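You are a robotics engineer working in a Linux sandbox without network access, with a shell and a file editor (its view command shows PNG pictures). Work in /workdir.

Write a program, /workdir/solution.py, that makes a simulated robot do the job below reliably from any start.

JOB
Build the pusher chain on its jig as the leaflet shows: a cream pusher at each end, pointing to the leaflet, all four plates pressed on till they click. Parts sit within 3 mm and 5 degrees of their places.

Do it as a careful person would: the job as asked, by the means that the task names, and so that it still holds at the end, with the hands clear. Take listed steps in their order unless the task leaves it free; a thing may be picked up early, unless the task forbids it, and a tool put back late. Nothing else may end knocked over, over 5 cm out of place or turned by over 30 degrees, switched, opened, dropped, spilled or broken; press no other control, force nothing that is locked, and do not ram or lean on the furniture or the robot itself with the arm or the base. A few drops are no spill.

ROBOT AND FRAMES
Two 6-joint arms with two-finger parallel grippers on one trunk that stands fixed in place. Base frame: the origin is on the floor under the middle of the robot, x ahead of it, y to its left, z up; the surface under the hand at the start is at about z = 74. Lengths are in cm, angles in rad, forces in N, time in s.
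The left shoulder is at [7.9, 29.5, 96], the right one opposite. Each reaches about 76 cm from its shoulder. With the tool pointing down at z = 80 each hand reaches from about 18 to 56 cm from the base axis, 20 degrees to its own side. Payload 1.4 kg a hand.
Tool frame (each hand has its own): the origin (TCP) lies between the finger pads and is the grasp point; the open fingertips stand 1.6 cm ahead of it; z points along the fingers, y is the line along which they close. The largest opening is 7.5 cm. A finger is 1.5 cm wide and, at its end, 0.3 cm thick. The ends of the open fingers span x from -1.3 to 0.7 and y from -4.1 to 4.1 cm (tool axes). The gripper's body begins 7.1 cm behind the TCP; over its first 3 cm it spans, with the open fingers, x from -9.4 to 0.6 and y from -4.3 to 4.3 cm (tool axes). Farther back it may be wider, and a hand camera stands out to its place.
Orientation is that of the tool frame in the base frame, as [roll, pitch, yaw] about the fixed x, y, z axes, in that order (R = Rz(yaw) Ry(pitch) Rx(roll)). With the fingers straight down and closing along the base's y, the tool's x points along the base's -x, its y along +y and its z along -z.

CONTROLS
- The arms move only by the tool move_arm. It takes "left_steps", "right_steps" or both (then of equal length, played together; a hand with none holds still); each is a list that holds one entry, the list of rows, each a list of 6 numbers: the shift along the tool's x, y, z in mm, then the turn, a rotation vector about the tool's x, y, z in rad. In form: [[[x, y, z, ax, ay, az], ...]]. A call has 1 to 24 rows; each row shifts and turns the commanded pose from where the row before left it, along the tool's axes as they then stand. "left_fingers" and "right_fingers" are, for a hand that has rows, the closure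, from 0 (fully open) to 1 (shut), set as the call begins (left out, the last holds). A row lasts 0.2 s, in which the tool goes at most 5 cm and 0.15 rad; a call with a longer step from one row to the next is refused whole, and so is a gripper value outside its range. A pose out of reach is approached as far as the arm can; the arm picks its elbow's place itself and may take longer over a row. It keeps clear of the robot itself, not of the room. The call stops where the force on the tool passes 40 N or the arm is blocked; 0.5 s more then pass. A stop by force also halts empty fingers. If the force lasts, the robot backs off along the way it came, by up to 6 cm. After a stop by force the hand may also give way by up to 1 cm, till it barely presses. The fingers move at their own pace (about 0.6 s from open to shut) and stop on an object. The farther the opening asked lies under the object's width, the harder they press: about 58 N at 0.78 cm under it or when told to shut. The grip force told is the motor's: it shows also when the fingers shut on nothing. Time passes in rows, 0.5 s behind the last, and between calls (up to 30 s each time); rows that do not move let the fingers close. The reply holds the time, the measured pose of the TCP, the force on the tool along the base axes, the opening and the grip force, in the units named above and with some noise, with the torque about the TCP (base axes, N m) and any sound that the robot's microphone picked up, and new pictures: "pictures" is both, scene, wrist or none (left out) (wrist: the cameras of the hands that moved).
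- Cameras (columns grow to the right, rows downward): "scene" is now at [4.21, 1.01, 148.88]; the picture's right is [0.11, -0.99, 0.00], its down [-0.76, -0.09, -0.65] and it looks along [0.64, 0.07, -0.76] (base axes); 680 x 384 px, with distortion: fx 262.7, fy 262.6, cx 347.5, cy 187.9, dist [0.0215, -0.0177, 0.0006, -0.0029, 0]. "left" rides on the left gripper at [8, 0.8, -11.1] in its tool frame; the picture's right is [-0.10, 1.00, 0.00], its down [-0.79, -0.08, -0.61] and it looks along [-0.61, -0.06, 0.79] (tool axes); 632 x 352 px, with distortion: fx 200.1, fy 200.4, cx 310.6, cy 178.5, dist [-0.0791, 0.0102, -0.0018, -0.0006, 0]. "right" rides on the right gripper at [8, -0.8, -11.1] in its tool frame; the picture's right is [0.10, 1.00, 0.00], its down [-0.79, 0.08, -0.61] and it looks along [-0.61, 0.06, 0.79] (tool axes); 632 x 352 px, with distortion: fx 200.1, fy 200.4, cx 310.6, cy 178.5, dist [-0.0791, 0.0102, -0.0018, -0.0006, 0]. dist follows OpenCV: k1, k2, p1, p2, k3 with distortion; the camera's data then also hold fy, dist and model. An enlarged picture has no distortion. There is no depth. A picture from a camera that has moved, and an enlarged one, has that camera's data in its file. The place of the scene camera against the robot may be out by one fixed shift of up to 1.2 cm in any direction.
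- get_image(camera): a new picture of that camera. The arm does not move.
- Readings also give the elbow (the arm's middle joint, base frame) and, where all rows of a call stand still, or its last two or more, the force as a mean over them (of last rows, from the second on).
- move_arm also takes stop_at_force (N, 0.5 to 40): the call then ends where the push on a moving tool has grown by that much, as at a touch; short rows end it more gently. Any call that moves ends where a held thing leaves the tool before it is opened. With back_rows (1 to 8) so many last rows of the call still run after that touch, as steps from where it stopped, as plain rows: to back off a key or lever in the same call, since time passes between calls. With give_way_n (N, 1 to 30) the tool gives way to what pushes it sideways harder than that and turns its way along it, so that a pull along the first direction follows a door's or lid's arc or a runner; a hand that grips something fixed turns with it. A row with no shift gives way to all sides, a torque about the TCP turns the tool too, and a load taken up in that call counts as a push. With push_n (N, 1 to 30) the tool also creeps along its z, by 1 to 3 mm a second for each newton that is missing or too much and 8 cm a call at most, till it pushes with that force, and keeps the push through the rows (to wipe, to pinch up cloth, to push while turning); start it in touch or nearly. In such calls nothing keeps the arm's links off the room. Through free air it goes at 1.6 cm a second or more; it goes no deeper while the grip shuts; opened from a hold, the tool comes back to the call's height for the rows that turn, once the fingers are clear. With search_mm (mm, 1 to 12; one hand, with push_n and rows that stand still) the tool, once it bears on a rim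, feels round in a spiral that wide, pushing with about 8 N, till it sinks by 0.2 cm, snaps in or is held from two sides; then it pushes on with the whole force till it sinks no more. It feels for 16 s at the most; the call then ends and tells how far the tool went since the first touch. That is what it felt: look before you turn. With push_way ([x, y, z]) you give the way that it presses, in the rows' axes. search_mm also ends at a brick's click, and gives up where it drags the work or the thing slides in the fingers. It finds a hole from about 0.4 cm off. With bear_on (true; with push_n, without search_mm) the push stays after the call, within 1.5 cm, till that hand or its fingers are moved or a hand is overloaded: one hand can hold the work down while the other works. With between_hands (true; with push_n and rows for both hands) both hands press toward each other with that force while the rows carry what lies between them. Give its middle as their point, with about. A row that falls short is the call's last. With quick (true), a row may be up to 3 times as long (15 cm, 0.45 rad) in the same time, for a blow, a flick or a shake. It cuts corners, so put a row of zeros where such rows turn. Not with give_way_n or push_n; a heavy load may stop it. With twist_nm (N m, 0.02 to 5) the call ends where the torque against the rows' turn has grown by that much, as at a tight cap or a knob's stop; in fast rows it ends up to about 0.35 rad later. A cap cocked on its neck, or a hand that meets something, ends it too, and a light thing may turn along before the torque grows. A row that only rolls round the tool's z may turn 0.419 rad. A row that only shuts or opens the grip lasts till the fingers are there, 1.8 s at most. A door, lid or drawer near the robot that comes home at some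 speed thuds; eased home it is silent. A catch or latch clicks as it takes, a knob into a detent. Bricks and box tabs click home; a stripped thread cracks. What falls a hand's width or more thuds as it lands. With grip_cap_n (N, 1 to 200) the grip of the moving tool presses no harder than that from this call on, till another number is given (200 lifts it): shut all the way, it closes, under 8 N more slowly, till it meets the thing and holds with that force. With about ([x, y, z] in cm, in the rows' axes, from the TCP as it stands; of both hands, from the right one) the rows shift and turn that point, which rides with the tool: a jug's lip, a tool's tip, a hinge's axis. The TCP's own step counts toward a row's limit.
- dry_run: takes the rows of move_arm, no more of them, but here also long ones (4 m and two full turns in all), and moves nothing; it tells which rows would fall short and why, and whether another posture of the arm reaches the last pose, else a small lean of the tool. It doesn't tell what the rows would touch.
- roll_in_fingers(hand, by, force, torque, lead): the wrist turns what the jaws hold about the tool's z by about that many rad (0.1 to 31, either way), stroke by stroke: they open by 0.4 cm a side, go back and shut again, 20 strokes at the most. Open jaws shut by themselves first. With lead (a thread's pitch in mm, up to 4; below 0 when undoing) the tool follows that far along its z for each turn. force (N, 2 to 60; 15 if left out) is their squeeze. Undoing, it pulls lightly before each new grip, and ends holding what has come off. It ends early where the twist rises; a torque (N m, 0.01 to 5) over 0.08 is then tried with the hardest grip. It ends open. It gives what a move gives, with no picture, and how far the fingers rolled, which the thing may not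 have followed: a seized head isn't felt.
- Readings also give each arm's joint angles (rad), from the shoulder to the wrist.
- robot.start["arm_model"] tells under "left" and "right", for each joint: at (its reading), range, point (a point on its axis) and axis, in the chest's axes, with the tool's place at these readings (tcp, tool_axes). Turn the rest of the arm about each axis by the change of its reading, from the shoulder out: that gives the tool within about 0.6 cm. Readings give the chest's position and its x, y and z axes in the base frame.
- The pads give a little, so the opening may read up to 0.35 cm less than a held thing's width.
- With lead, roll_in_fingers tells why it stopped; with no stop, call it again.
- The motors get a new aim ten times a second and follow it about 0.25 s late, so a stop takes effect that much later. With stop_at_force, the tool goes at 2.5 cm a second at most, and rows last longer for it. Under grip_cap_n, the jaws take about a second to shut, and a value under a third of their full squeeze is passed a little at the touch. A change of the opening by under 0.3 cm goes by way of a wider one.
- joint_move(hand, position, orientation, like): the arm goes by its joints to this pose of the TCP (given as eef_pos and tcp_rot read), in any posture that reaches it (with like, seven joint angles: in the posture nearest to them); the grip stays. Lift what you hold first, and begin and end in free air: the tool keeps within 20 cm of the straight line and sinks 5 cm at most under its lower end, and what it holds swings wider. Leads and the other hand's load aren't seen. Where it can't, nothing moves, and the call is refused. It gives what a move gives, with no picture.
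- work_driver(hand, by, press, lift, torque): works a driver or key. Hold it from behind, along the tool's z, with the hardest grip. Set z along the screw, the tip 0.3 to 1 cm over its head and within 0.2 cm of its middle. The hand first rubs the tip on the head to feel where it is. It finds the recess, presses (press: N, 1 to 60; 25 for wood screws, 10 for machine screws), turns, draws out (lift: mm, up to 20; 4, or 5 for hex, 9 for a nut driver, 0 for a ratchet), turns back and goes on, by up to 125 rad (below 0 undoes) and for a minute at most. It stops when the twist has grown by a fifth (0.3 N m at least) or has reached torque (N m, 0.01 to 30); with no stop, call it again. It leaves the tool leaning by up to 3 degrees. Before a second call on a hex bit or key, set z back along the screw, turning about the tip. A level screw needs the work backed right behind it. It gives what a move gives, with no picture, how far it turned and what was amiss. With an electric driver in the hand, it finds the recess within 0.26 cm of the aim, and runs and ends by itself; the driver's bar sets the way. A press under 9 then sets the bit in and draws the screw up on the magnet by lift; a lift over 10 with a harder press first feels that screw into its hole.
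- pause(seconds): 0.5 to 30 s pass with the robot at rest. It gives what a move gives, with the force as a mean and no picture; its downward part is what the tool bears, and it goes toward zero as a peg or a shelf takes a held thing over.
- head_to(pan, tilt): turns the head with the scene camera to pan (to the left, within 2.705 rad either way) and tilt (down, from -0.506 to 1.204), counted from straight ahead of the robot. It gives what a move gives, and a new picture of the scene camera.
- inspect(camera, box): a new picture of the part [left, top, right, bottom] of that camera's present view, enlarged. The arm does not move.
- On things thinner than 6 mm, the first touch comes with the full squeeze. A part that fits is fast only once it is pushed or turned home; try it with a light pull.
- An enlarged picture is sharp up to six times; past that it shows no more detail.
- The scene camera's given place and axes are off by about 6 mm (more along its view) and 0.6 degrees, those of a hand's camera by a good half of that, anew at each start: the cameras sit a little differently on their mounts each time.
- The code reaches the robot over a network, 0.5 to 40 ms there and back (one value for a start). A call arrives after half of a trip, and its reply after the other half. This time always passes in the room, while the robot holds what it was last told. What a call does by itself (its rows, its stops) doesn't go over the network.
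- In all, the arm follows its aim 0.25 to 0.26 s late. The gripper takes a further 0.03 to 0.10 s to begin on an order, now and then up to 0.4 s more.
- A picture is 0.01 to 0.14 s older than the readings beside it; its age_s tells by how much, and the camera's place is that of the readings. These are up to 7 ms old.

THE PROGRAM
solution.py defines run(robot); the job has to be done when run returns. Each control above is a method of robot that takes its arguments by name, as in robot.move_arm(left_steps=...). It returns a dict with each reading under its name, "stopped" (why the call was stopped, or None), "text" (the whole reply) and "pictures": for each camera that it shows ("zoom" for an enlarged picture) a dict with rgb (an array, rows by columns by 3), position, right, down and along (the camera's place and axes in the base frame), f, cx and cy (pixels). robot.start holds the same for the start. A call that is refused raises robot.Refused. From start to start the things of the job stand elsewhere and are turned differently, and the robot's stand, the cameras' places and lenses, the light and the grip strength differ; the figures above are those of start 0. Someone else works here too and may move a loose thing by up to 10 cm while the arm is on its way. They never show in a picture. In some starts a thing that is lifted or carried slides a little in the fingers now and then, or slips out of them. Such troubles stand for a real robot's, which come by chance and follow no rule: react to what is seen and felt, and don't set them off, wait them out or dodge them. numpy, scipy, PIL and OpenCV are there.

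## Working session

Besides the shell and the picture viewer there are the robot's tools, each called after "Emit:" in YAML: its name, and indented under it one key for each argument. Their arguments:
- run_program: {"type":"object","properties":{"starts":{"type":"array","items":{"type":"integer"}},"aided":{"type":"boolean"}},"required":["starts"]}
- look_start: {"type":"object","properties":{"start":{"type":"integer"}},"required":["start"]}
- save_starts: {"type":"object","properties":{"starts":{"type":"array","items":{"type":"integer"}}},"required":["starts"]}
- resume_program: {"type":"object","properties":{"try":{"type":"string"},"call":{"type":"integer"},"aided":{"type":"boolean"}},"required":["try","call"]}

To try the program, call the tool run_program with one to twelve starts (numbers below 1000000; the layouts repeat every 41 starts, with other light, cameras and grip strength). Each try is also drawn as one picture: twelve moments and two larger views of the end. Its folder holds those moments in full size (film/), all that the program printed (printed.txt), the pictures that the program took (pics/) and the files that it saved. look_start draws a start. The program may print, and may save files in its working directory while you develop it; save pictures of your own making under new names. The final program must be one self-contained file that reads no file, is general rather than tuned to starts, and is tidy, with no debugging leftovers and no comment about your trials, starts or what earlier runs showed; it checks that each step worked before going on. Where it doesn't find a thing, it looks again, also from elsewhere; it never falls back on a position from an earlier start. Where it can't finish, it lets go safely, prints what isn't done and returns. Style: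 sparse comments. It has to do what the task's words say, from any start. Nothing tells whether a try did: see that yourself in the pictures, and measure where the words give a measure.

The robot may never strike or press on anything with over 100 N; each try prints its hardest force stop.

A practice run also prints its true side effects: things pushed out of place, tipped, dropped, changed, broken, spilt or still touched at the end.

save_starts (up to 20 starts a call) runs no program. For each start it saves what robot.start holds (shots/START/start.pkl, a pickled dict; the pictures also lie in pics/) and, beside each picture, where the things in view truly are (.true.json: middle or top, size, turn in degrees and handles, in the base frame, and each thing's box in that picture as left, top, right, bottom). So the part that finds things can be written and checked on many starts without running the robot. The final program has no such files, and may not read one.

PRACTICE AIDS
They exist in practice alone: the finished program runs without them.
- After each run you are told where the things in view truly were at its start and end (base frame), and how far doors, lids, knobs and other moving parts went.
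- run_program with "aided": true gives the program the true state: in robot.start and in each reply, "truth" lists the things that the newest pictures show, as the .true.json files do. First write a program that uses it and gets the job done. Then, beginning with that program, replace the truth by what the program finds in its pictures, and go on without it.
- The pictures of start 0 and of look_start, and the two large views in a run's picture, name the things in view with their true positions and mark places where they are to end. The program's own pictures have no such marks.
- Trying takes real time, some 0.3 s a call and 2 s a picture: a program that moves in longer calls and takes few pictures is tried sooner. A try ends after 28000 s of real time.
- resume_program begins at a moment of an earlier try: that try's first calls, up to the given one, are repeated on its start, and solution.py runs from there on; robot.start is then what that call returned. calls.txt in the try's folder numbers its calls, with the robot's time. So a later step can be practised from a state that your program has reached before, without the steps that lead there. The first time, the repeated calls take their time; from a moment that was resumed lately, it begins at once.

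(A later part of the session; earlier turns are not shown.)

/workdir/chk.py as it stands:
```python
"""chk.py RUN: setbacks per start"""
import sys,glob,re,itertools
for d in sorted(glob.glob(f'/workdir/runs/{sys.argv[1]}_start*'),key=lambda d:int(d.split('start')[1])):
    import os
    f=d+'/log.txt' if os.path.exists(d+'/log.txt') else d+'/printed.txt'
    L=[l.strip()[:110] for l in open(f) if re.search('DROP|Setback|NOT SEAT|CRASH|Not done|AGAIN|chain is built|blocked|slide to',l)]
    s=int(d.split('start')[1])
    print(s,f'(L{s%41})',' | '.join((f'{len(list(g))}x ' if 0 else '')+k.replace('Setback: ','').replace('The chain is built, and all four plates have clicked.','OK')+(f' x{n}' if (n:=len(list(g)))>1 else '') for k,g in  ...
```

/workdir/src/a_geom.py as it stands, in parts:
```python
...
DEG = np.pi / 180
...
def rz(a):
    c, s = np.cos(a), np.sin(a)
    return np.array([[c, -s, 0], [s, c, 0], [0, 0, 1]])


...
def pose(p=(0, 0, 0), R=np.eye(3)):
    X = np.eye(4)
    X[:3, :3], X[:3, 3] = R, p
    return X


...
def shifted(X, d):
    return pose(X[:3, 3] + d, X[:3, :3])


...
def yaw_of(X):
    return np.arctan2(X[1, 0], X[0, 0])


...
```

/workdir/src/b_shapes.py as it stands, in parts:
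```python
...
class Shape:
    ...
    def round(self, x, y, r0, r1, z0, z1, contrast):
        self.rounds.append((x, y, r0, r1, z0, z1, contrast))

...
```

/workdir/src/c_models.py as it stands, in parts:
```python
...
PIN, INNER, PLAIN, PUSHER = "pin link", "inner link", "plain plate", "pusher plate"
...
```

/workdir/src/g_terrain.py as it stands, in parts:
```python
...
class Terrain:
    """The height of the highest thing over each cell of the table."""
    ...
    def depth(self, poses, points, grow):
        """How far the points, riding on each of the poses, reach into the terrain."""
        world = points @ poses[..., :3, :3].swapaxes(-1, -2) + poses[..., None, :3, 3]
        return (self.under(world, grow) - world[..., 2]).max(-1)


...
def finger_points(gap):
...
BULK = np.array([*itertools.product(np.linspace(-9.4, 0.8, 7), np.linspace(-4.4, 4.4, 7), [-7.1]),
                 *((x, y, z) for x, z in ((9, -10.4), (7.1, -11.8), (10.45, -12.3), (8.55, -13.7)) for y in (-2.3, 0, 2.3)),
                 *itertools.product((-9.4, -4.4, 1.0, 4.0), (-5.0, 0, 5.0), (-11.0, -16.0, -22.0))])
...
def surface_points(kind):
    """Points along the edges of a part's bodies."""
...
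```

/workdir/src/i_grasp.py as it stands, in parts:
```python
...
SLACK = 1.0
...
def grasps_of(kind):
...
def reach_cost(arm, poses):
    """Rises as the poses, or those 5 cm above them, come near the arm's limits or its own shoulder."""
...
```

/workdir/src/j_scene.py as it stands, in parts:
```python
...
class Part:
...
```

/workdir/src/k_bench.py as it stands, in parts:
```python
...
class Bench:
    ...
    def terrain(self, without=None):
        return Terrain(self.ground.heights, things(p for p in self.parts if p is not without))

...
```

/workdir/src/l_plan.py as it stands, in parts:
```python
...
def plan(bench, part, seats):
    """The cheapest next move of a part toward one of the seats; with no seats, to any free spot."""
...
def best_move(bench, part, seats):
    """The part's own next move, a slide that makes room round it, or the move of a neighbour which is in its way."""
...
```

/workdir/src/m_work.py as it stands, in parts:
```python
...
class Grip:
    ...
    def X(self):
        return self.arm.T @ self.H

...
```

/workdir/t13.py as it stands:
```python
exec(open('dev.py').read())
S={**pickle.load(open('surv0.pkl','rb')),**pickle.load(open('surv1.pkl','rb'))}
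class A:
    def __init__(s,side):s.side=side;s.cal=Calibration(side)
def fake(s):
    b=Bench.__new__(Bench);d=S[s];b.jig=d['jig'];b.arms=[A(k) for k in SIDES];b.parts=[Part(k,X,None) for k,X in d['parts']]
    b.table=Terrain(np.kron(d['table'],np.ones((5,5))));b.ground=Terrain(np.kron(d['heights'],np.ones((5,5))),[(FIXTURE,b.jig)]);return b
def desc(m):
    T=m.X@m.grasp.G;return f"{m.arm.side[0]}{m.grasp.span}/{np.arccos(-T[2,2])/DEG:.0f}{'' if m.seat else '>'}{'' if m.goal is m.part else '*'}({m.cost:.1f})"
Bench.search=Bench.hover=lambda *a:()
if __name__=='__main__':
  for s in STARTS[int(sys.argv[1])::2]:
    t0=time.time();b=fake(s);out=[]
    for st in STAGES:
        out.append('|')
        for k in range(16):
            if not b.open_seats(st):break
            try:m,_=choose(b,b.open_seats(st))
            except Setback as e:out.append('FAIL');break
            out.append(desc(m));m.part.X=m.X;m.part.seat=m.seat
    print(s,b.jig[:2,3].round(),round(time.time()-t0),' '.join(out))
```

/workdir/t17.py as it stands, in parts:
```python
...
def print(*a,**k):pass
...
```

Emit:
run_program:
  starts: [129,134,136,141,125,132,150,153,135,137,142,126]

```text
start 129: the program ran to its end; ended at 1190 s after 813 calls; force stops 0; side effects: none; picture: runs/025_start129/film.png
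truly, at the start (base frame, cm): pin link middle [37.7, 40.8, 75.4], turned 11.0 degrees; inner link middle [37.0, -0.4, 74.9], turned 67.0 degrees; pin link middle [55.6, 36.1, 75.4], turned -145.0 degrees; inner link middle [68.4, -5.6, 74.9], turned -169.0 degrees; pin link middle [41.8, 23.3, 75.4], turned -111.0 degrees; inner link middle [46.2, -38.3, 74.9], turned 162.0 degrees; pin link middle [54.1, 24.6, 75.4], turned 13.0 degrees; inner link middle [67.6, -43.2, 74.9], turned 176.0 degrees; pusher plate middle [56.3, 4.3, 76.1], turned 154.0 degrees; plain plate middle [47.4, 8.3, 74.8], turned -8.0 degrees; plain plate middle [50.8, -18.0, 74.8], turned -174.0 degrees; pusher plate middle [50.4, -12.3, 74.8], turned -176.0 degrees
truly, at the end (base frame, cm): pin link middle [57.5, -9.0, 76.6], turned 90.0 degrees; inner link middle [57.5, 9.0, 76.4], turned -90.0 degrees; pin link middle [57.5, -1.8, 76.6], turned -90.0 degrees; inner link middle [68.4, -5.6, 74.9], turned -169.0 degrees; pin link middle [57.5, 12.5, 76.6], turned -90.0 degrees; inner link middle [57.5, -12.5, 76.4], turned -90.0 degrees; pin link middle [57.5, 5.4, 76.6], turned 91.0 degrees; inner link middle [57.5, 1.8, 76.4], turned 89.0 degrees; pusher plate middle [58.4, -22.7, 74.7], turned 106.0 degrees; plain plate middle [47.4, 8.3, 74.8], turned -8.0 degrees; plain plate middle [50.8, -18.0, 74.8], turned -174.0 degrees; pusher plate middle [50.4, -12.3, 74.8], turned -176.0 degrees

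start 134: the program ran to its end; ended at 1145 s after 873 calls; force stops 0; side effects: none; picture: runs/025_start134/film.png
truly, at the start (base frame, cm): pin link middle [36.2, 19.2, 75.4], turned -145.0 degrees; inner link middle [38.5, -22.8, 74.9], turned 98.0 degrees; pin link middle [37.9, 35.9, 75.4], turned -146.0 degrees; inner link middle [38.7, -14.4, 74.9], turned 158.0 degrees; pin link middle [64.0, 44.7, 75.4], turned 82.0 degrees; inner link middle [50.3, -20.4, 74.9], turned 40.0 degrees; pin link middle [46.4, 52.7, 75.4], turned 95.0 degrees; inner link middle [51.0, -13.6, 74.9], turned 61.0 degrees; pusher plate middle [55.0, 21.0, 75.9], turned -36.0 degrees; plain plate middle [41.0, 26.4, 75.0], turned -115.0 degrees; plain plate middle [48.0, -6.4, 74.6], turned -180.0 degrees; pusher plate middle [54.6, 10.3, 75.9], turned -155.0 degrees
truly, at the end (base frame, cm): pin link middle [57.6, 22.5, 76.6], turned -90.0 degrees; inner link middle [57.6, 18.9, 76.4], turned -90.0 degrees; pin link middle [57.5, 15.3, 76.6], turned -90.0 degrees; inner link middle [57.6, 11.8, 76.4], turned 90.0 degrees; pin link middle [57.5, 1.0, 76.6], turned 90.0 degrees; inner link middle [57.6, 4.6, 76.4], turned 90.0 degrees; pin link middle [57.5, 8.2, 76.6], turned 90.0 degrees; inner link middle [57.5, -2.5, 76.4], turned 89.0 degrees; pusher plate middle [60.4, 1.0, 78.0], turned -90.0 degrees; plain plate middle [57.5, 15.3, 77.5], turned -90.0 degrees; plain plate middle [57.5, 8.2, 77.5], turned 90.0 degrees; pusher plate middle [60.4, 22.5, 78.0], turned -90.0 degrees

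start 136: the program ran to its end; ended at 1183 s after 936 calls; force stops 0; side effects: none; picture: runs/025_start136/film.png
truly, at the start (base frame, cm): pin link middle [49.5, 21.6, 75.4], turned 34.0 degrees; inner link middle [48.1, -34.4, 74.9], turned 79.0 degrees; pin link middle [37.6, 23.8, 75.4], turned 73.0 degrees; inner link middle [37.5, -5.6, 74.9], turned -77.0 degrees; pin link middle [60.4, 46.5, 75.4], turned -46.0 degrees; inner link middle [54.3, -23.6, 74.9], turned -6.0 degrees; pin link middle [51.4, 37.8, 75.4], turned -157.0 degrees; inner link middle [47.1, -45.1, 74.9], turned 75.0 degrees; pusher plate middle [57.2, 10.2, 76.1], turned -17.0 degrees; plain plate middle [42.4, 5.8, 75.8], turned -76.0 degrees; plain plate middle [47.1, -16.5, 74.6], turned 163.0 degrees; pusher plate middle [46.2, -7.7, 75.3], turned 36.0 degrees
truly, at the end (base frame, cm): pin link middle [57.5, 5.4, 76.6], turned 90.0 degrees; inner link middle [57.5, 1.8, 76.4], turned 91.0 degrees; pin link middle [57.5, 12.5, 76.6], turned 91.0 degrees; inner link middle [57.5, -12.5, 76.4], turned -91.0 degrees; pin link middle [57.5, -1.8, 76.6], turned -90.0 degrees; inner link middle [57.6, -5.4, 76.4], turned -90.0 degrees; pin link middle [57.5, -9.0, 76.6], turned 90.0 degrees; inner link middle [57.5, 9.0, 76.4], turned -90.0 degrees; pusher plate middle [60.4, 12.6, 78.0], turned -89.0 degrees; plain plate middle [57.5, 5.4, 77.5], turned -90.0 degrees; plain plate middle [57.5, -1.8, 77.5], turned -90.0 degrees; pusher plate middle [60.4, -9.0, 78.0], turned -90.0 degrees

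start 141: the program ran to its end; ended at 1289 s after 967 calls; force stops 0; side effects: none; picture: runs/025_start141/film.png
truly, at the start (base frame, cm): pin link middle [35.0, 25.5, 75.4], turned -172.0 degrees; inner link middle [68.2, -47.8, 74.9], turned -153.0 degrees; pin link middle [45.9, 16.9, 75.4], turned -160.0 degrees; inner link middle [43.0, -35.3, 74.9], turned -19.0 degrees; pin link middle [54.2, 32.7, 75.4], turned 148.0 degrees; inner link middle [34.7, -47.8, 74.9], turned -142.0 degrees; pin link middle [36.3, 14.1, 75.4], turned 69.0 degrees; inner link middle [56.9, -31.4, 74.9], turned 179.0 degrees; pusher plate middle [49.7, -1.5, 75.9], turned -99.0 degrees; plain plate middle [54.0, 5.8, 75.6], turned -170.0 degrees; plain plate middle [51.7, -16.7, 75.7], turned 135.0 degrees; pusher plate middle [49.5, -13.5, 75.9], turned -103.0 degrees
truly, at the end (base frame, cm): pin link middle [52.5, -13.9, 76.6], turned 90.0 degrees; inner link middle [52.5, 3.9, 76.4], turned -90.0 degrees; pin link middle [52.5, 0.3, 76.6], turned -89.0 degrees; inner link middle [52.5, -10.3, 76.4], turned -91.0 degrees; pin link middle [52.5, -6.8, 76.6], turned 90.0 degrees; inner link middle [52.5, -17.5, 76.4], turned 90.0 degrees; pin link middle [52.5, 7.5, 76.6], turned 89.0 degrees; inner link middle [52.6, -3.2, 76.4], turned -90.0 degrees; pusher plate middle [55.3, -13.9, 78.0], turned -90.0 degrees; plain plate middle [52.5, 0.3, 77.5], turned 90.0 degrees; plain plate middle [52.5, -6.8, 77.5], turned 90.0 degrees; pusher plate middle [55.4, 7.4, 78.0], turned -91.0 degrees

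start 125: the program ran to its end; ended at 1149 s after 854 calls; force stops 0; side effects: none; picture: runs/025_start125/film.png
truly, at the start (base frame, cm): pin link middle [35.6, 33.9, 75.4], turned -106.0 degrees; inner link middle [52.1, -34.2, 74.9], turned 73.0 degrees; pin link middle [54.9, 35.8, 75.4], turned 143.0 degrees; inner link middle [41.1, -23.9, 74.9], turned -124.0 degrees; pin link middle [65.7, 11.1, 75.4], turned 177.0 degrees; inner link middle [41.3, -35.4, 74.9], turned -178.0 degrees; pin link middle [42.4, 47.5, 75.4], turned 48.0 degrees; inner link middle [52.5, -18.2, 74.9], turned 1.0 degrees; pusher plate middle [30.7, 5.8, 74.8], turned 33.0 degrees; plain plate middle [39.4, 22.3, 74.2], turned 0.0 degrees; plain plate middle [52.7, -4.8, 75.6], turned 37.0 degrees; pusher plate middle [35.8, -4.8, 76.3], turned -32.0 degrees
truly, at the end (base frame, cm): pin link middle [52.5, 17.5, 76.6], turned -90.0 degrees; inner link middle [52.5, -7.5, 76.4], turned -89.0 degrees; pin link middle [52.5, 3.2, 76.6], turned 90.0 degrees; inner link middle [52.5, -0.4, 76.4], turned -90.0 degrees; pin link middle [52.5, 10.4, 76.6], turned 91.0 degrees; inner link middle [52.5, 13.9, 76.4], turned 90.0 degrees; pin link middle [52.5, -3.9, 76.6], turned 89.0 degrees; inner link middle [52.6, 6.8, 76.4], turned -90.0 degrees; pusher plate middle [55.3, -4.0, 78.0], turned -91.0 degrees; plain plate middle [52.5, 3.2, 77.5], turned 90.0 degrees; plain plate middle [52.5, 10.4, 77.5], turned 91.0 degrees; pusher plate middle [55.3, 17.5, 78.0], turned -90.0 degrees

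start 132: the program ran to its end; ended at 1128 s after 845 calls; force stops 0; side effects: none; picture: runs/025_start132/film.png
truly, at the start (base frame, cm): pin link middle [42.9, 44.4, 75.4], turned -108.0 degrees; inner link middle [43.6, -13.6, 74.9], turned 97.0 degrees; pin link middle [41.9, 26.1, 75.4], turned 107.0 degrees; inner link middle [45.8, -33.2, 74.9], turned -21.0 degrees; pin link middle [32.0, 38.0, 75.4], turned 10.0 degrees; inner link middle [38.1, -13.7, 74.9], turned 24.0 degrees; pin link middle [31.7, 44.3, 75.4], turned 38.0 degrees; inner link middle [30.9, -23.6, 74.9], turned 74.0 degrees; pusher plate middle [33.6, 10.5, 75.8], turned -17.0 degrees; plain plate middle [25.1, 19.4, 74.2], turned 45.0 degrees; plain plate middle [45.4, -4.7, 75.5], turned 81.0 degrees; pusher plate middle [46.3, 6.6, 76.1], turned -41.0 degrees
truly, at the end (base frame, cm): pin link middle [47.5, 8.2, 76.6], turned -91.0 degrees; inner link middle [47.5, 11.7, 76.4], turned -91.0 degrees; pin link middle [47.5, 1.1, 76.6], turned 90.0 degrees; inner link middle [47.5, -2.5, 76.4], turned 91.0 degrees; pin link middle [47.5, 22.5, 76.6], turned -90.0 degrees; inner link middle [47.5, 4.6, 76.4], turned 90.0 degrees; pin link middle [47.5, 15.3, 76.6], turned -90.0 degrees; inner link middle [47.5, 18.9, 76.4], turned -89.0 degrees; pusher plate middle [50.3, 1.1, 78.0], turned -90.0 degrees; plain plate middle [47.5, 8.2, 77.5], turned 90.0 degrees; plain plate middle [47.5, 15.3, 77.5], turned 90.0 degrees; pusher plate middle [50.3, 22.5, 78.0], turned -90.0 degrees

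start 150: the program ran to its end; ended at 1166 s after 912 calls; force stops 0; side effects: none; picture: runs/025_start150/film.png
truly, at the start (base frame, cm): pin link middle [47.2, 17.4, 75.4], turned -68.0 degrees; inner link middle [41.0, -37.5, 74.9], turned 58.0 degrees; pin link middle [34.3, 20.4, 75.4], turned -8.0 degrees; inner link middle [37.0, -49.3, 74.9], turned 81.0 degrees; pin link middle [39.3, 33.5, 75.4], turned 92.0 degrees; inner link middle [33.4, -29.0, 74.9], turned -30.0 degrees; pin link middle [38.7, 26.8, 75.4], turned -167.0 degrees; inner link middle [57.3, -42.1, 74.9], turned -47.0 degrees; pusher plate middle [40.6, -6.5, 76.1], turned 61.0 degrees; plain plate middle [36.8, 10.6, 74.2], turned 101.0 degrees; plain plate middle [43.0, -21.5, 75.5], turned -122.0 degrees; pusher plate middle [24.9, -13.0, 75.5], turned -114.0 degrees; leaflet middle [68.2, -9.2, 87.3], turned -101.0 degrees
truly, at the end (base frame, cm): pin link middle [42.5, 0.4, 76.6], turned -91.0 degrees; inner link middle [42.6, -10.4, 76.4], turned -90.0 degrees; pin link middle [42.5, 7.6, 76.6], turned 90.0 degrees; inner link middle [42.5, -17.6, 76.4], turned -90.0 degrees; pin link middle [42.5, -13.9, 76.6], turned 90.0 degrees; inner link middle [42.5, -3.2, 76.4], turned 90.0 degrees; pin link middle [42.5, -6.8, 76.6], turned -89.0 degrees; inner link middle [42.5, 4.0, 76.4], turned 90.0 degrees; pusher plate middle [45.4, -14.0, 78.0], turned -90.0 degrees; plain plate middle [42.5, 0.4, 77.5], turned 90.0 degrees; plain plate middle [42.5, -6.8, 77.5], turned -89.0 degrees; pusher plate middle [45.4, 7.6, 78.0], turned -90.0 degrees

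start 153: the program ran to its end; ended at 1186 s after 932 calls; force stops 1, the hardest at 40 N; side effects: none; picture: runs/025_start153/film.png
truly, at the start (base frame, cm): pin link middle [37.5, 24.8, 75.4], turned -63.0 degrees; inner link middle [40.5, -21.0, 74.9], turned 171.0 degrees; pin link middle [44.4, 43.9, 75.4], turned 142.0 degrees; inner link middle [26.8, -40.7, 74.9], turned 8.0 degrees; pin link middle [28.7, 24.3, 75.4], turned 29.0 degrees; inner link middle [45.7, -36.0, 74.9], turned 98.0 degrees; pin link middle [36.9, 33.9, 75.4], turned 70.0 degrees; inner link middle [32.2, -30.7, 74.9], turned 141.0 degrees; pusher plate middle [25.6, 6.9, 76.1], turned -114.0 degrees; plain plate middle [42.9, 11.3, 75.6], turned -5.0 degrees; plain plate middle [21.8, -16.9, 74.2], turned 87.0 degrees; pusher plate middle [28.2, -8.0, 76.1], turned -5.0 degrees; leaflet middle [67.2, -11.9, 87.3], turned -83.0 degrees
truly, at the end (base frame, cm): pin link middle [42.5, 12.6, 76.6], turned -90.0 degrees; inner link middle [42.5, -12.6, 76.4], turned -90.0 degrees; pin link middle [42.5, 5.4, 76.6], turned 90.0 degrees; inner link middle [42.5, 9.0, 76.4], turned 90.0 degrees; pin link middle [42.5, -9.0, 76.6], turned -90.0 degrees; inner link middle [42.5, 1.8, 76.4], turned -90.0 degrees; pin link middle [42.5, -1.8, 76.6], turned 90.0 degrees; inner link middle [42.6, -5.4, 76.4], turned -90.0 degrees; pusher plate middle [45.4, 12.6, 78.0], turned -90.0 degrees; plain plate middle [42.5, 5.4, 77.5], turned -90.0 degrees; plain plate middle [42.5, -1.8, 77.5], turned 90.0 degrees; pusher plate middle [45.4, -9.0, 78.0], turned -90.0 degrees

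start 135: the program ran to its end; ended at 1151 s after 877 calls; force stops 0; side effects: none; picture: runs/025_start135/film.png
truly, at the start (base frame, cm): pin link middle [44.9, 36.6, 75.4], turned 126.0 degrees; inner link middle [40.6, -32.1, 74.9], turned 78.0 degrees; pin link middle [51.1, 43.8, 75.4], turned 125.0 degrees; inner link middle [31.8, -5.6, 74.9], turned -128.0 degrees; pin link middle [63.2, 26.6, 75.4], turned -8.0 degrees; inner link middle [44.5, -16.0, 74.9], turned 83.0 degrees; pin link middle [34.8, 27.1, 75.4], turned -178.0 degrees; inner link middle [56.4, -23.3, 74.9], turned 2.0 degrees; pusher plate middle [47.3, 3.9, 75.6], turned 70.0 degrees; plain plate middle [54.4, 17.0, 75.6], turned 21.0 degrees; plain plate middle [30.1, -1.0, 74.2], turned 25.0 degrees; pusher plate middle [37.0, 2.6, 76.3], turned -153.0 degrees
truly, at the end (base frame, cm): pin link middle [52.5, 10.4, 76.6], turned 90.0 degrees; inner link middle [52.5, -7.5, 76.4], turned -91.0 degrees; pin link middle [52.5, 3.2, 76.6], turned 90.0 degrees; inner link middle [52.6, 13.9, 76.4], turned 90.0 degrees; pin link middle [52.5, -3.9, 76.6], turned -90.0 degrees; inner link middle [52.5, 6.7, 76.4], turned -90.0 degrees; pin link middle [52.5, 17.5, 76.6], turned 90.0 degrees; inner link middle [52.5, -0.4, 76.4], turned 91.0 degrees; pusher plate middle [55.3, -4.0, 78.0], turned -91.0 degrees; plain plate middle [52.5, 3.2, 77.5], turned -90.0 degrees; plain plate middle [52.5, 10.4, 77.5], turned 90.0 degrees; pusher plate middle [55.4, 17.5, 78.0], turned -90.0 degrees

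start 137: the program ran to its end; ended at 1236 s after 952 calls; force stops 0; side effects: none; picture: runs/025_start137/film.png
truly, at the start (base frame, cm): pin link middle [37.8, 24.8, 75.4], turned -29.0 degrees; inner link middle [21.4, -35.6, 74.9], turned 119.0 degrees; pin link middle [39.6, 19.8, 75.4], turned 2.0 degrees; inner link middle [45.6, -44.4, 74.9], turned -136.0 degrees; pin link middle [30.0, 12.7, 75.4], turned -19.0 degrees; inner link middle [30.7, -30.9, 74.9], turned 96.0 degrees; pin link middle [48.8, 38.0, 75.4], turned -117.0 degrees; inner link middle [28.6, -45.6, 74.9], turned 75.0 degrees; pusher plate middle [43.1, 3.5, 76.1], turned -103.0 degrees; plain plate middle [36.4, 8.6, 74.2], turned -61.0 degrees; plain plate middle [37.8, -21.4, 75.1], turned -145.0 degrees; pusher plate middle [33.5, -11.8, 75.3], turned -35.0 degrees; leaflet middle [65.8, -17.4, 87.3], turned -92.0 degrees
truly, at the end (base frame, cm): pin link middle [42.5, -6.8, 76.6], turned -89.0 degrees; inner link middle [42.5, 4.0, 76.4], turned -90.0 degrees; pin link middle [42.5, 0.4, 76.6], turned -91.0 degrees; inner link middle [42.5, -10.4, 76.4], turned -90.0 degrees; pin link middle [42.5, 7.6, 76.6], turned 90.0 degrees; inner link middle [42.5, -17.5, 76.4], turned -91.0 degrees; pin link middle [42.5, -14.0, 76.6], turned -90.0 degrees; inner link middle [42.5, -3.2, 76.4], turned -90.0 degrees; pusher plate middle [45.3, 7.6, 78.0], turned -90.0 degrees; plain plate middle [42.5, 0.4, 77.5], turned -91.0 degrees; plain plate middle [42.5, -6.8, 77.5], turned -89.0 degrees; pusher plate middle [45.3, -14.0, 78.0], turned -90.0 degrees

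start 142: the program ran to its end; ended at 1095 s after 843 calls; force stops 0; side effects: none; picture: runs/025_start142/film.png
truly, at the start (base frame, cm): pin link middle [41.5, 4.7, 75.4], turned 65.0 degrees; inner link middle [48.2, -20.2, 74.9], turned 64.0 degrees; pin link middle [52.0, 29.9, 75.4], turned 61.0 degrees; inner link middle [35.8, -38.9, 74.9], turned -33.0 degrees; pin link middle [33.9, 29.4, 75.4], turned -37.0 degrees; inner link middle [32.5, -18.1, 74.9], turned -168.0 degrees; pin link middle [27.9, 31.7, 75.4], turned -90.0 degrees; inner link middle [36.3, -28.8, 74.9], turned -78.0 degrees; pusher plate middle [46.4, 14.2, 76.1], turned -146.0 degrees; plain plate middle [38.1, 24.2, 74.2], turned 1.0 degrees; plain plate middle [46.3, -7.8, 75.6], turned -150.0 degrees; pusher plate middle [34.3, 1.0, 76.3], turned -90.0 degrees
truly, at the end (base frame, cm): pin link middle [47.5, 3.2, 76.6], turned 90.0 degrees; inner link middle [47.5, -0.4, 76.4], turned 90.0 degrees; pin link middle [47.5, 10.4, 76.6], turned 90.0 degrees; inner link middle [47.5, 6.8, 76.4], turned 90.0 degrees; pin link middle [47.5, 17.6, 76.6], turned -89.0 degrees; inner link middle [47.5, -7.5, 76.4], turned -91.0 degrees; pin link middle [47.5, -4.0, 76.6], turned 91.0 degrees; inner link middle [47.5, 14.0, 76.4], turned -91.0 degrees; pusher plate middle [50.3, -3.9, 78.0], turned -89.0 degrees; plain plate middle [47.5, 10.4, 77.5], turned -90.0 degrees; plain plate middle [47.5, 3.2, 77.5], turned 91.0 degrees; pusher plate middle [50.3, 17.6, 78.0], turned -90.0 degrees

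start 126: the program ran to its end; ended at 1088 s after 827 calls; force stops 0; side effects: none; picture: runs/025_start126/film.png
truly, at the start (base frame, cm): pin link middle [62.9, 25.6, 75.4], turned 148.0 degrees; inner link middle [45.6, -18.9, 74.9], turned -165.0 degrees; pin link middle [48.4, 21.2, 75.4], turned -86.0 degrees; inner link middle [55.5, -31.5, 74.9], turned 179.0 degrees; pin link middle [41.0, 25.6, 75.4], turned 74.0 degrees; inner link middle [44.7, -32.6, 74.9], turned 131.0 degrees; pin link middle [33.3, 40.6, 75.4], turned -9.0 degrees; inner link middle [38.4, -33.9, 74.9], turned -108.0 degrees; pusher plate middle [41.3, 8.1, 75.5], turned -72.0 degrees; plain plate middle [31.7, 18.7, 74.2], turned -73.0 degrees; plain plate middle [51.9, -10.0, 75.6], turned 85.0 degrees; pusher plate middle [39.5, -7.3, 75.8], turned -91.0 degrees
truly, at the end (base frame, cm): pin link middle [52.5, -8.9, 76.6], turned 90.0 degrees; inner link middle [52.5, -5.4, 76.4], turned 90.0 degrees; pin link middle [52.5, -1.8, 76.6], turned -90.0 degrees; inner link middle [52.5, 1.8, 76.4], turned -89.0 degrees; pin link middle [52.5, 12.5, 76.6], turned 90.0 degrees; inner link middle [52.5, 9.0, 76.4], turned 89.0 degrees; pin link middle [52.5, 5.4, 76.6], turned -90.0 degrees; inner link middle [52.5, -12.5, 76.4], turned 90.0 degrees; pusher plate middle [55.4, 12.5, 78.0], turned -90.0 degrees; plain plate middle [52.5, 5.4, 77.5], turned 90.0 degrees; plain plate middle [52.5, -1.8, 77.5], turned 90.0 degrees; pusher plate middle [55.3, -9.0, 78.0], turned -90.0 degrees
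```

```bash
cd /workdir; python chk.py 025; grep -vE 'learn|trim|servo' runs/025_start129/log.txt | grep -E '== |Setback|locate inner|part inner|inner link \[' | cut -c1-170 | head -50; grep -B8 -A3 STOP runs/025_start153/log.txt | cut -c1-220
```

```text
125 (L2) OK
126 (L3) OK
129 (L6) no hand can get at one inner link x10 | no inner link is to be found within reach x5 | Not done: inner link 3, plain plate 1, plain plate 2, pusher plate 1, pusher plate 2
132 (L9) OK
134 (L11) OK
135 (L12) one inner link is not where it was seen | OK
136 (L13) OK
137 (L14) OK
141 (L18) NOT SEATED | OK
142 (L19) OK
150 (L27) slide to [ 1.57 -0.47  0.02 -1.35 -2.14 -0.56] F [ 1.1 -2.9  8.7] | OK
153 (L30) the left arm fell short: stopped in row 1 (left hand): the force on the tool passed its limit at 40 N | the left arm fell short: out of reach | OK
   inner link [0.83 0.81 0.8  0.79] next 0.17
  part inner link [36.53 -0.52 74.04] tilt 2 score 0.83
  part inner link [67.83 -6.05 74.04] tilt 2 score 0.81
  part inner link [ 45.29 -38.66  74.  ] tilt 2 score 0.80
  part inner link [ 66.45 -43.65  74.07] tilt 2 score 0.79
   inner link [0.83 0.8  0.8  0.77] next 0.17
  part inner link [36.53 -0.52 74.03] tilt 2 score 0.83
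  part inner link [ 45.28 -38.66  74.  ] tilt 2 score 0.80
  part inner link [67.83 -6.05 74.04] tilt 2 score 0.80
  part inner link [ 66.45 -43.65  74.07] tilt 2 score 0.77
== pusher plate [56.67  6.33] right w1.2/1.2 pitch 44 to [ 62.06 -22.55  74.  ] cost 3.3
[6] locate inner link [0.91] ends 0.99 face 1.00 share 0.57 tilt 0.7 z 73.91 d [-3.15 -0.92 -1.28  1.55  0.08  0.4 ]
Setback: no hand can get at one inner link
   inner link [0.83 0.8  0.79 0.71] next 0.17
  part inner link [36.54 -0.51 74.01] tilt 2 score 0.83
  part inner link [ 45.28 -38.66  74.01] tilt 2 score 0.80
  part inner link [ 66.45 -43.65  74.07] tilt 2 score 0.79
  part inner link [67.83 -6.04 74.04] tilt 2 score 0.71
== pusher plate [ 62.21 -22.57] right w1.2/1.2 pitch 29 to [ 60.05 -22.41  74.  ] cost 2.3
[11] locate inner link [0.92] ends 0.99 face 1.00 share 0.59 tilt 0.7 z 73.92 d [-3.74 -1.31 -1.26  1.32  0.17  0.35]
Setback: no hand can get at one inner link
   inner link [0.83 0.81 0.79 0.65] next 0.15
  part inner link [36.53 -0.52 74.03] tilt 2 score 0.83
  part inner link [ 45.28 -38.66  74.  ] tilt 2 score 0.81
  part inner link [ 66.45 -43.65  74.07] tilt 2 score 0.79
  part inner link [67.83 -6.04 74.04] tilt 2 score 0.65
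[12] locate inner link [0.89] ends 0.97 face 1.00 share 0.56 tilt 0.8 z 73.93 d [-2.76 -2.23 -1.11  1.31  0.27  0.4 ]
Setback: no hand can get at one inner link
   inner link [0.83 0.8  0.79 0.59] next 0.15
  part inner link [36.54 -0.51 74.02] tilt 2 score 0.83
  part inner link [ 45.29 -38.67  74.  ] tilt 2 score 0.80
  part inner link [ 66.46 -43.66  74.07] tilt 2 score 0.79
  part inner link [67.83 -6.05 74.04] tilt 2 score 0.59
[13] locate inner link [0.9] ends 0.98 face 1.00 share 0.60 tilt 0.7 z 73.93 d [-2.7  -2.29 -1.16  1.6   0.03  0.33]
Setback: no hand can get at one inner link
   inner link [0.83 0.8  0.79 0.53] next 0.15
  part inner link [36.53 -0.52 74.03] tilt 2 score 0.83
  part inner link [ 45.29 -38.67  74.  ] tilt 2 score 0.80
  part inner link [ 66.45 -43.65  74.07] tilt 2 score 0.79
  part inner link [67.83 -6.05 74.04] tilt 2 score 0.53
== pin link [41.22 23.37] left w4.38/4.38 pitch 23 to -10.8 cost 0.8
== pin link [53.76 24.48] left w4.38/4.38 pitch 23 to -3.6 cost 1.2
== pin link [55.32 36.08] left w4.38/4.38 pitch 38 to 3.6 cost 2.2
== pin link [37.37 40.95] left w4.38/4.38 pitch 15 to [49.86  1.51 74.  ] cost 3.3
== pin link [49.64  1.35] right w4.38/4.38 pitch 23 to 10.8 cost 1.3
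   inner link [0.83 0.8  0.78 0.53] next 0.17
  part inner link [36.53 -0.52 74.03] tilt 2 score 0.83
  part inner link [ 45.28 -38.66  74.  ] tilt 2 score 0.80
  part inner link [ 66.45 -43.65  74.07] tilt 2 score 0.78
  part inner link [67.83 -6.05 74.04] tilt 2 score 0.53
[13] examine 0.79 [ 0.33 -0.01  0.88] rot [ 0.76 -0.29 -0.21]
[14] locate pin link [0.73] ends 0.68 face 0.97 share 1.00 tilt 0.4 z 73.95 d [ 1.11  0.11 -0.97 -0.06 -0.67 -0.05]
== pin link [29.03 23.82] left w4.38/4.38 pitch 0 to -3.6 cost 0.0
   servo 0 [ 0.22  0.66 -0.5   0.11 -0.   -0.33]
   servo 0 [ 0.13  0.11 -1.63  0.23  0.32 -0.32]
[15] locate pin link [0.72] ends 0.65 face 1.00 share 1.00 tilt 0.3 z 73.93 d [-0.54 -0.21 -0.17 -0.02  0.22 -0.03]
   servo 4 [-0.18 -0.29 -0.08  0.02  0.03 -0.3 ]
   servo 0 [-0.25 -0.36 -0.79  0.19  0.42 -0.12]
STOP stopped in row 1 (left hand): the force on the tool passed its limit at 40 N (the readings are from after the stop); the commanded pose is now the measured one [ 0.36  0.41  2.33  0.45  1.57 -0.76] []
Setback: the left arm fell short: stopped in row 1 (left hand): the force on the tool passed its limit at 40 N (the readings are from after the stop); the commanded pose is now the measured one
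   servo 2 [ 0.1  -0.24  0.37 -0.31  0.17 -0.17]
STOP None [-0.15 -0.17  2.47  0.83  1.22 -0.33] ["oached as far as the arm can: row 7 (row 7: the arm would meet the robot's body; short by 0.1 cm and 0.07 rad)"]
Setback: the left arm fell short: out of reach
   pusher plate [0.9  0.87] next 0.46
   inner link [0.85 0.84 0.79 0.76] next 0
```

```bash
cd /workdir && cat > t24.py <<'E'
exec(open('t13.py').read().split("if __name__")[0])
b=fake(6);print(b.jig[:2,3]);kind=dict(i=INNER,p=PIN)[sys.argv[1]]
b.parts=[]
for y in (-5.6,-40) if kind==INNER else (8,45):
  for yaw in (11,50,80,110,150):
    out=[]
    for x in (66,67,68,69,70,71,72,73,74,75,76) if abs(y)<20 else (68,69,70,71,72,73,74,75,76,77,78):
        p=Part(kind,pose((x,y,74),rz(yaw*DEG)),checked=True);b.parts=[p];t=Terrain(b.ground.heights)
        if t.depth(p.X,surface_points(kind),0)>.1:out.append('   #  ');continue
        m=best_move(b,p,());out.append(f'{m.cost:5.1f}{"s" if m.arm and not m.grasp.width else " "}')
    print(y,f'{yaw:4d}',*out,flush=True)
E
python t24.py i > /tmp/a0.txt & python t24.py p > /tmp/a1.txt; wait; cat /tmp/a0.txt /tmp/a1.txt
```

```text
[56.618  1.326]
-5.6   11   4.4    4.6    5.3    5.5    8.7    inf    inf     #      #      #      #  
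-5.6   50   7.5    8.6    9.3    9.6    inf    inf    inf    inf     #      #      #  
-5.6   80   8.9    inf    inf    inf    inf    inf    inf    inf    inf     #      #  
-5.6  110   inf    5.2    5.4    inf    inf    inf    inf    inf     #      #      #  
-5.6  150   9.3    8.6    9.4   11.2    inf    inf    inf    inf     #      #      #  
-40   11   3.9    4.3    4.4    5.0    5.4    7.4   11.0    inf    inf    inf    inf 
-40   50   4.7    4.9    6.5    8.7   10.6    inf    inf    inf    inf    inf    inf 
-40   80   4.0    4.7    4.7    4.8    5.7    inf    inf    inf    inf    inf    inf 
-40  110   4.7    4.8    5.3    9.3   12.2    inf    inf    inf    inf    inf    inf 
-40  150   4.0    4.3    4.4    5.1    5.4    7.4   11.3    inf    inf    inf    inf 
[56.618  1.326]
8   11   4.6    4.7    4.4    4.5    4.8    7.9    inf    inf     #      #      #  
8   50   4.4    4.4    4.2    4.8    7.8    inf    inf    inf     #      #      #  
8   80   3.5    3.3    3.5    4.8    9.0    inf    inf    inf    inf     #      #  
8  110   4.5    4.4    4.4    4.6    5.3    inf    inf    inf    inf     #      #  
8  150   4.7    4.3    4.4    4.5    4.7    6.6    inf    inf     #      #      #  
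45   11   3.9    4.1    4.3    4.3    4.5    5.8    inf    inf    inf    inf    inf 
45   50   3.9    4.2    4.3    4.4    4.7    7.7    inf    inf    inf    inf    inf 
45   80   3.2    3.3    4.4    4.6    7.3    inf    inf    inf    inf    inf    inf 
45  110   3.1    3.2    3.3    4.4    inf    inf    inf    inf    inf    inf    inf 
45  150   4.0    4.3    4.3    4.4    4.7    8.5    inf    inf    inf    inf    inf 
```

```bash
cd /workdir && grep -E 'part (pusher|plain)' runs/025_start129/log.txt | sed -n '1,4p;21,24p'; cat > t25.py <<'E'
exec(open('t13.py').read().split("if __name__")[0])
b=fake(6);p=[p for p in b.parts if p.kind==INNER and p.X[0,3]>65 and p.X[1,3]>-20][0];print(p.X[:3,3],yaw_of(p.X)/DEG)
b.parts=[q for q in b.parts if not(q.kind==PUSHER and q.X[1,3]>0)]
X0=p.X.copy();gs=grasps_of(INNER);arm=b.arms[1]
for dx in (0,-1,-2):
  for dz in (0,-.1):
    arm.cal.values[16]=dx;p.X=shifted(X0,(-.3,-.1,dz));t=b.terrain(p)
    P=p.X@np.array([g.start for g in gs]);r=reach_cost(arm,P);ok=np.flatnonzero(np.isfinite(r))
    print(dx,dz,plan(b,p,()).cost,[(gs[i].span,round(r[i],1),round(t.depth(P[i],BULK,1.0),2),round(t.depth(P[i],finger_points(gs[i].span+SLACK),.1),2)) for i in ok].__repr__().replace('np.float64',''))
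E
python t25.py
```

```text
  part pusher plate [57.17  6.59 75.51] tilt 1 score 0.92
  part pusher plate [49.51 -9.71 74.46] tilt 11 score 0.90
  part plain plate [ 50.18 -18.33  74.63] tilt 13 score 0.98
  part plain plate [47.09  8.11 74.57] tilt 1 score 0.97
  part pusher plate [ 60.43 -22.35  73.98] tilt 0 score 0.92
  part pusher plate [49.46 -9.7  74.55] tilt 11 score 0.90
  part plain plate [ 50.17 -18.33  74.63] tilt 13 score 0.98
  part plain plate [47.07  8.09 74.61] tilt 1 score 0.98
[67.49  -6.152 74.097] 10.698307697254215
0 0 4.783724777823125 [((1.8), (0.4), (-1.96), (-0.48)), ((2.61), (0.4), (0.14), (-0.47)), ((1.8), (0.0), (-1.8), (0.15)), ((2.61), (1.3), (-1.82), (-0.05)), ((2.61), (0.0), (-2.14), (0.75)), ((3.94), (0.5), (-2.16), (1.58))]
0 -0.1 4.761060418290369 [((1.8), (0.4), (-1.86), (-0.38)), ((2.61), (0.4), (0.24), (-0.37)), ((1.8), (0.0), (-1.7), (0.25)), ((2.61), (1.2), (-1.72), (0.05)), ((2.61), (0.0), (-2.04), (0.85)), ((3.94), (0.5), (-2.06), (1.68))]
-1 0 7.334913015296902 [((1.8), (3.6), (-1.96), (-0.48)), ((2.61), (3.5), (0.14), (-0.47)), ((1.8), (0.2), (-1.8), (0.15)), ((2.61), (0.2), (-2.14), (0.75))]
-1 -0.1 7.955410252188092 [((1.8), (3.6), (-1.86), (-0.38)), ((2.61), (3.4), (0.24), (-0.37)), ((1.8), (0.2), (-1.7), (0.25)), ((2.61), (0.2), (-2.04), (0.85))]
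-2 0 8.155955066795022 [((1.8), (1.0), (-1.8), (0.15)), ((2.61), (1.0), (-2.14), (0.75))]
-2 -0.1 inf [((1.8), (1.0), (-1.7), (0.25)), ((2.61), (0.9), (-2.04), (0.85))]
```

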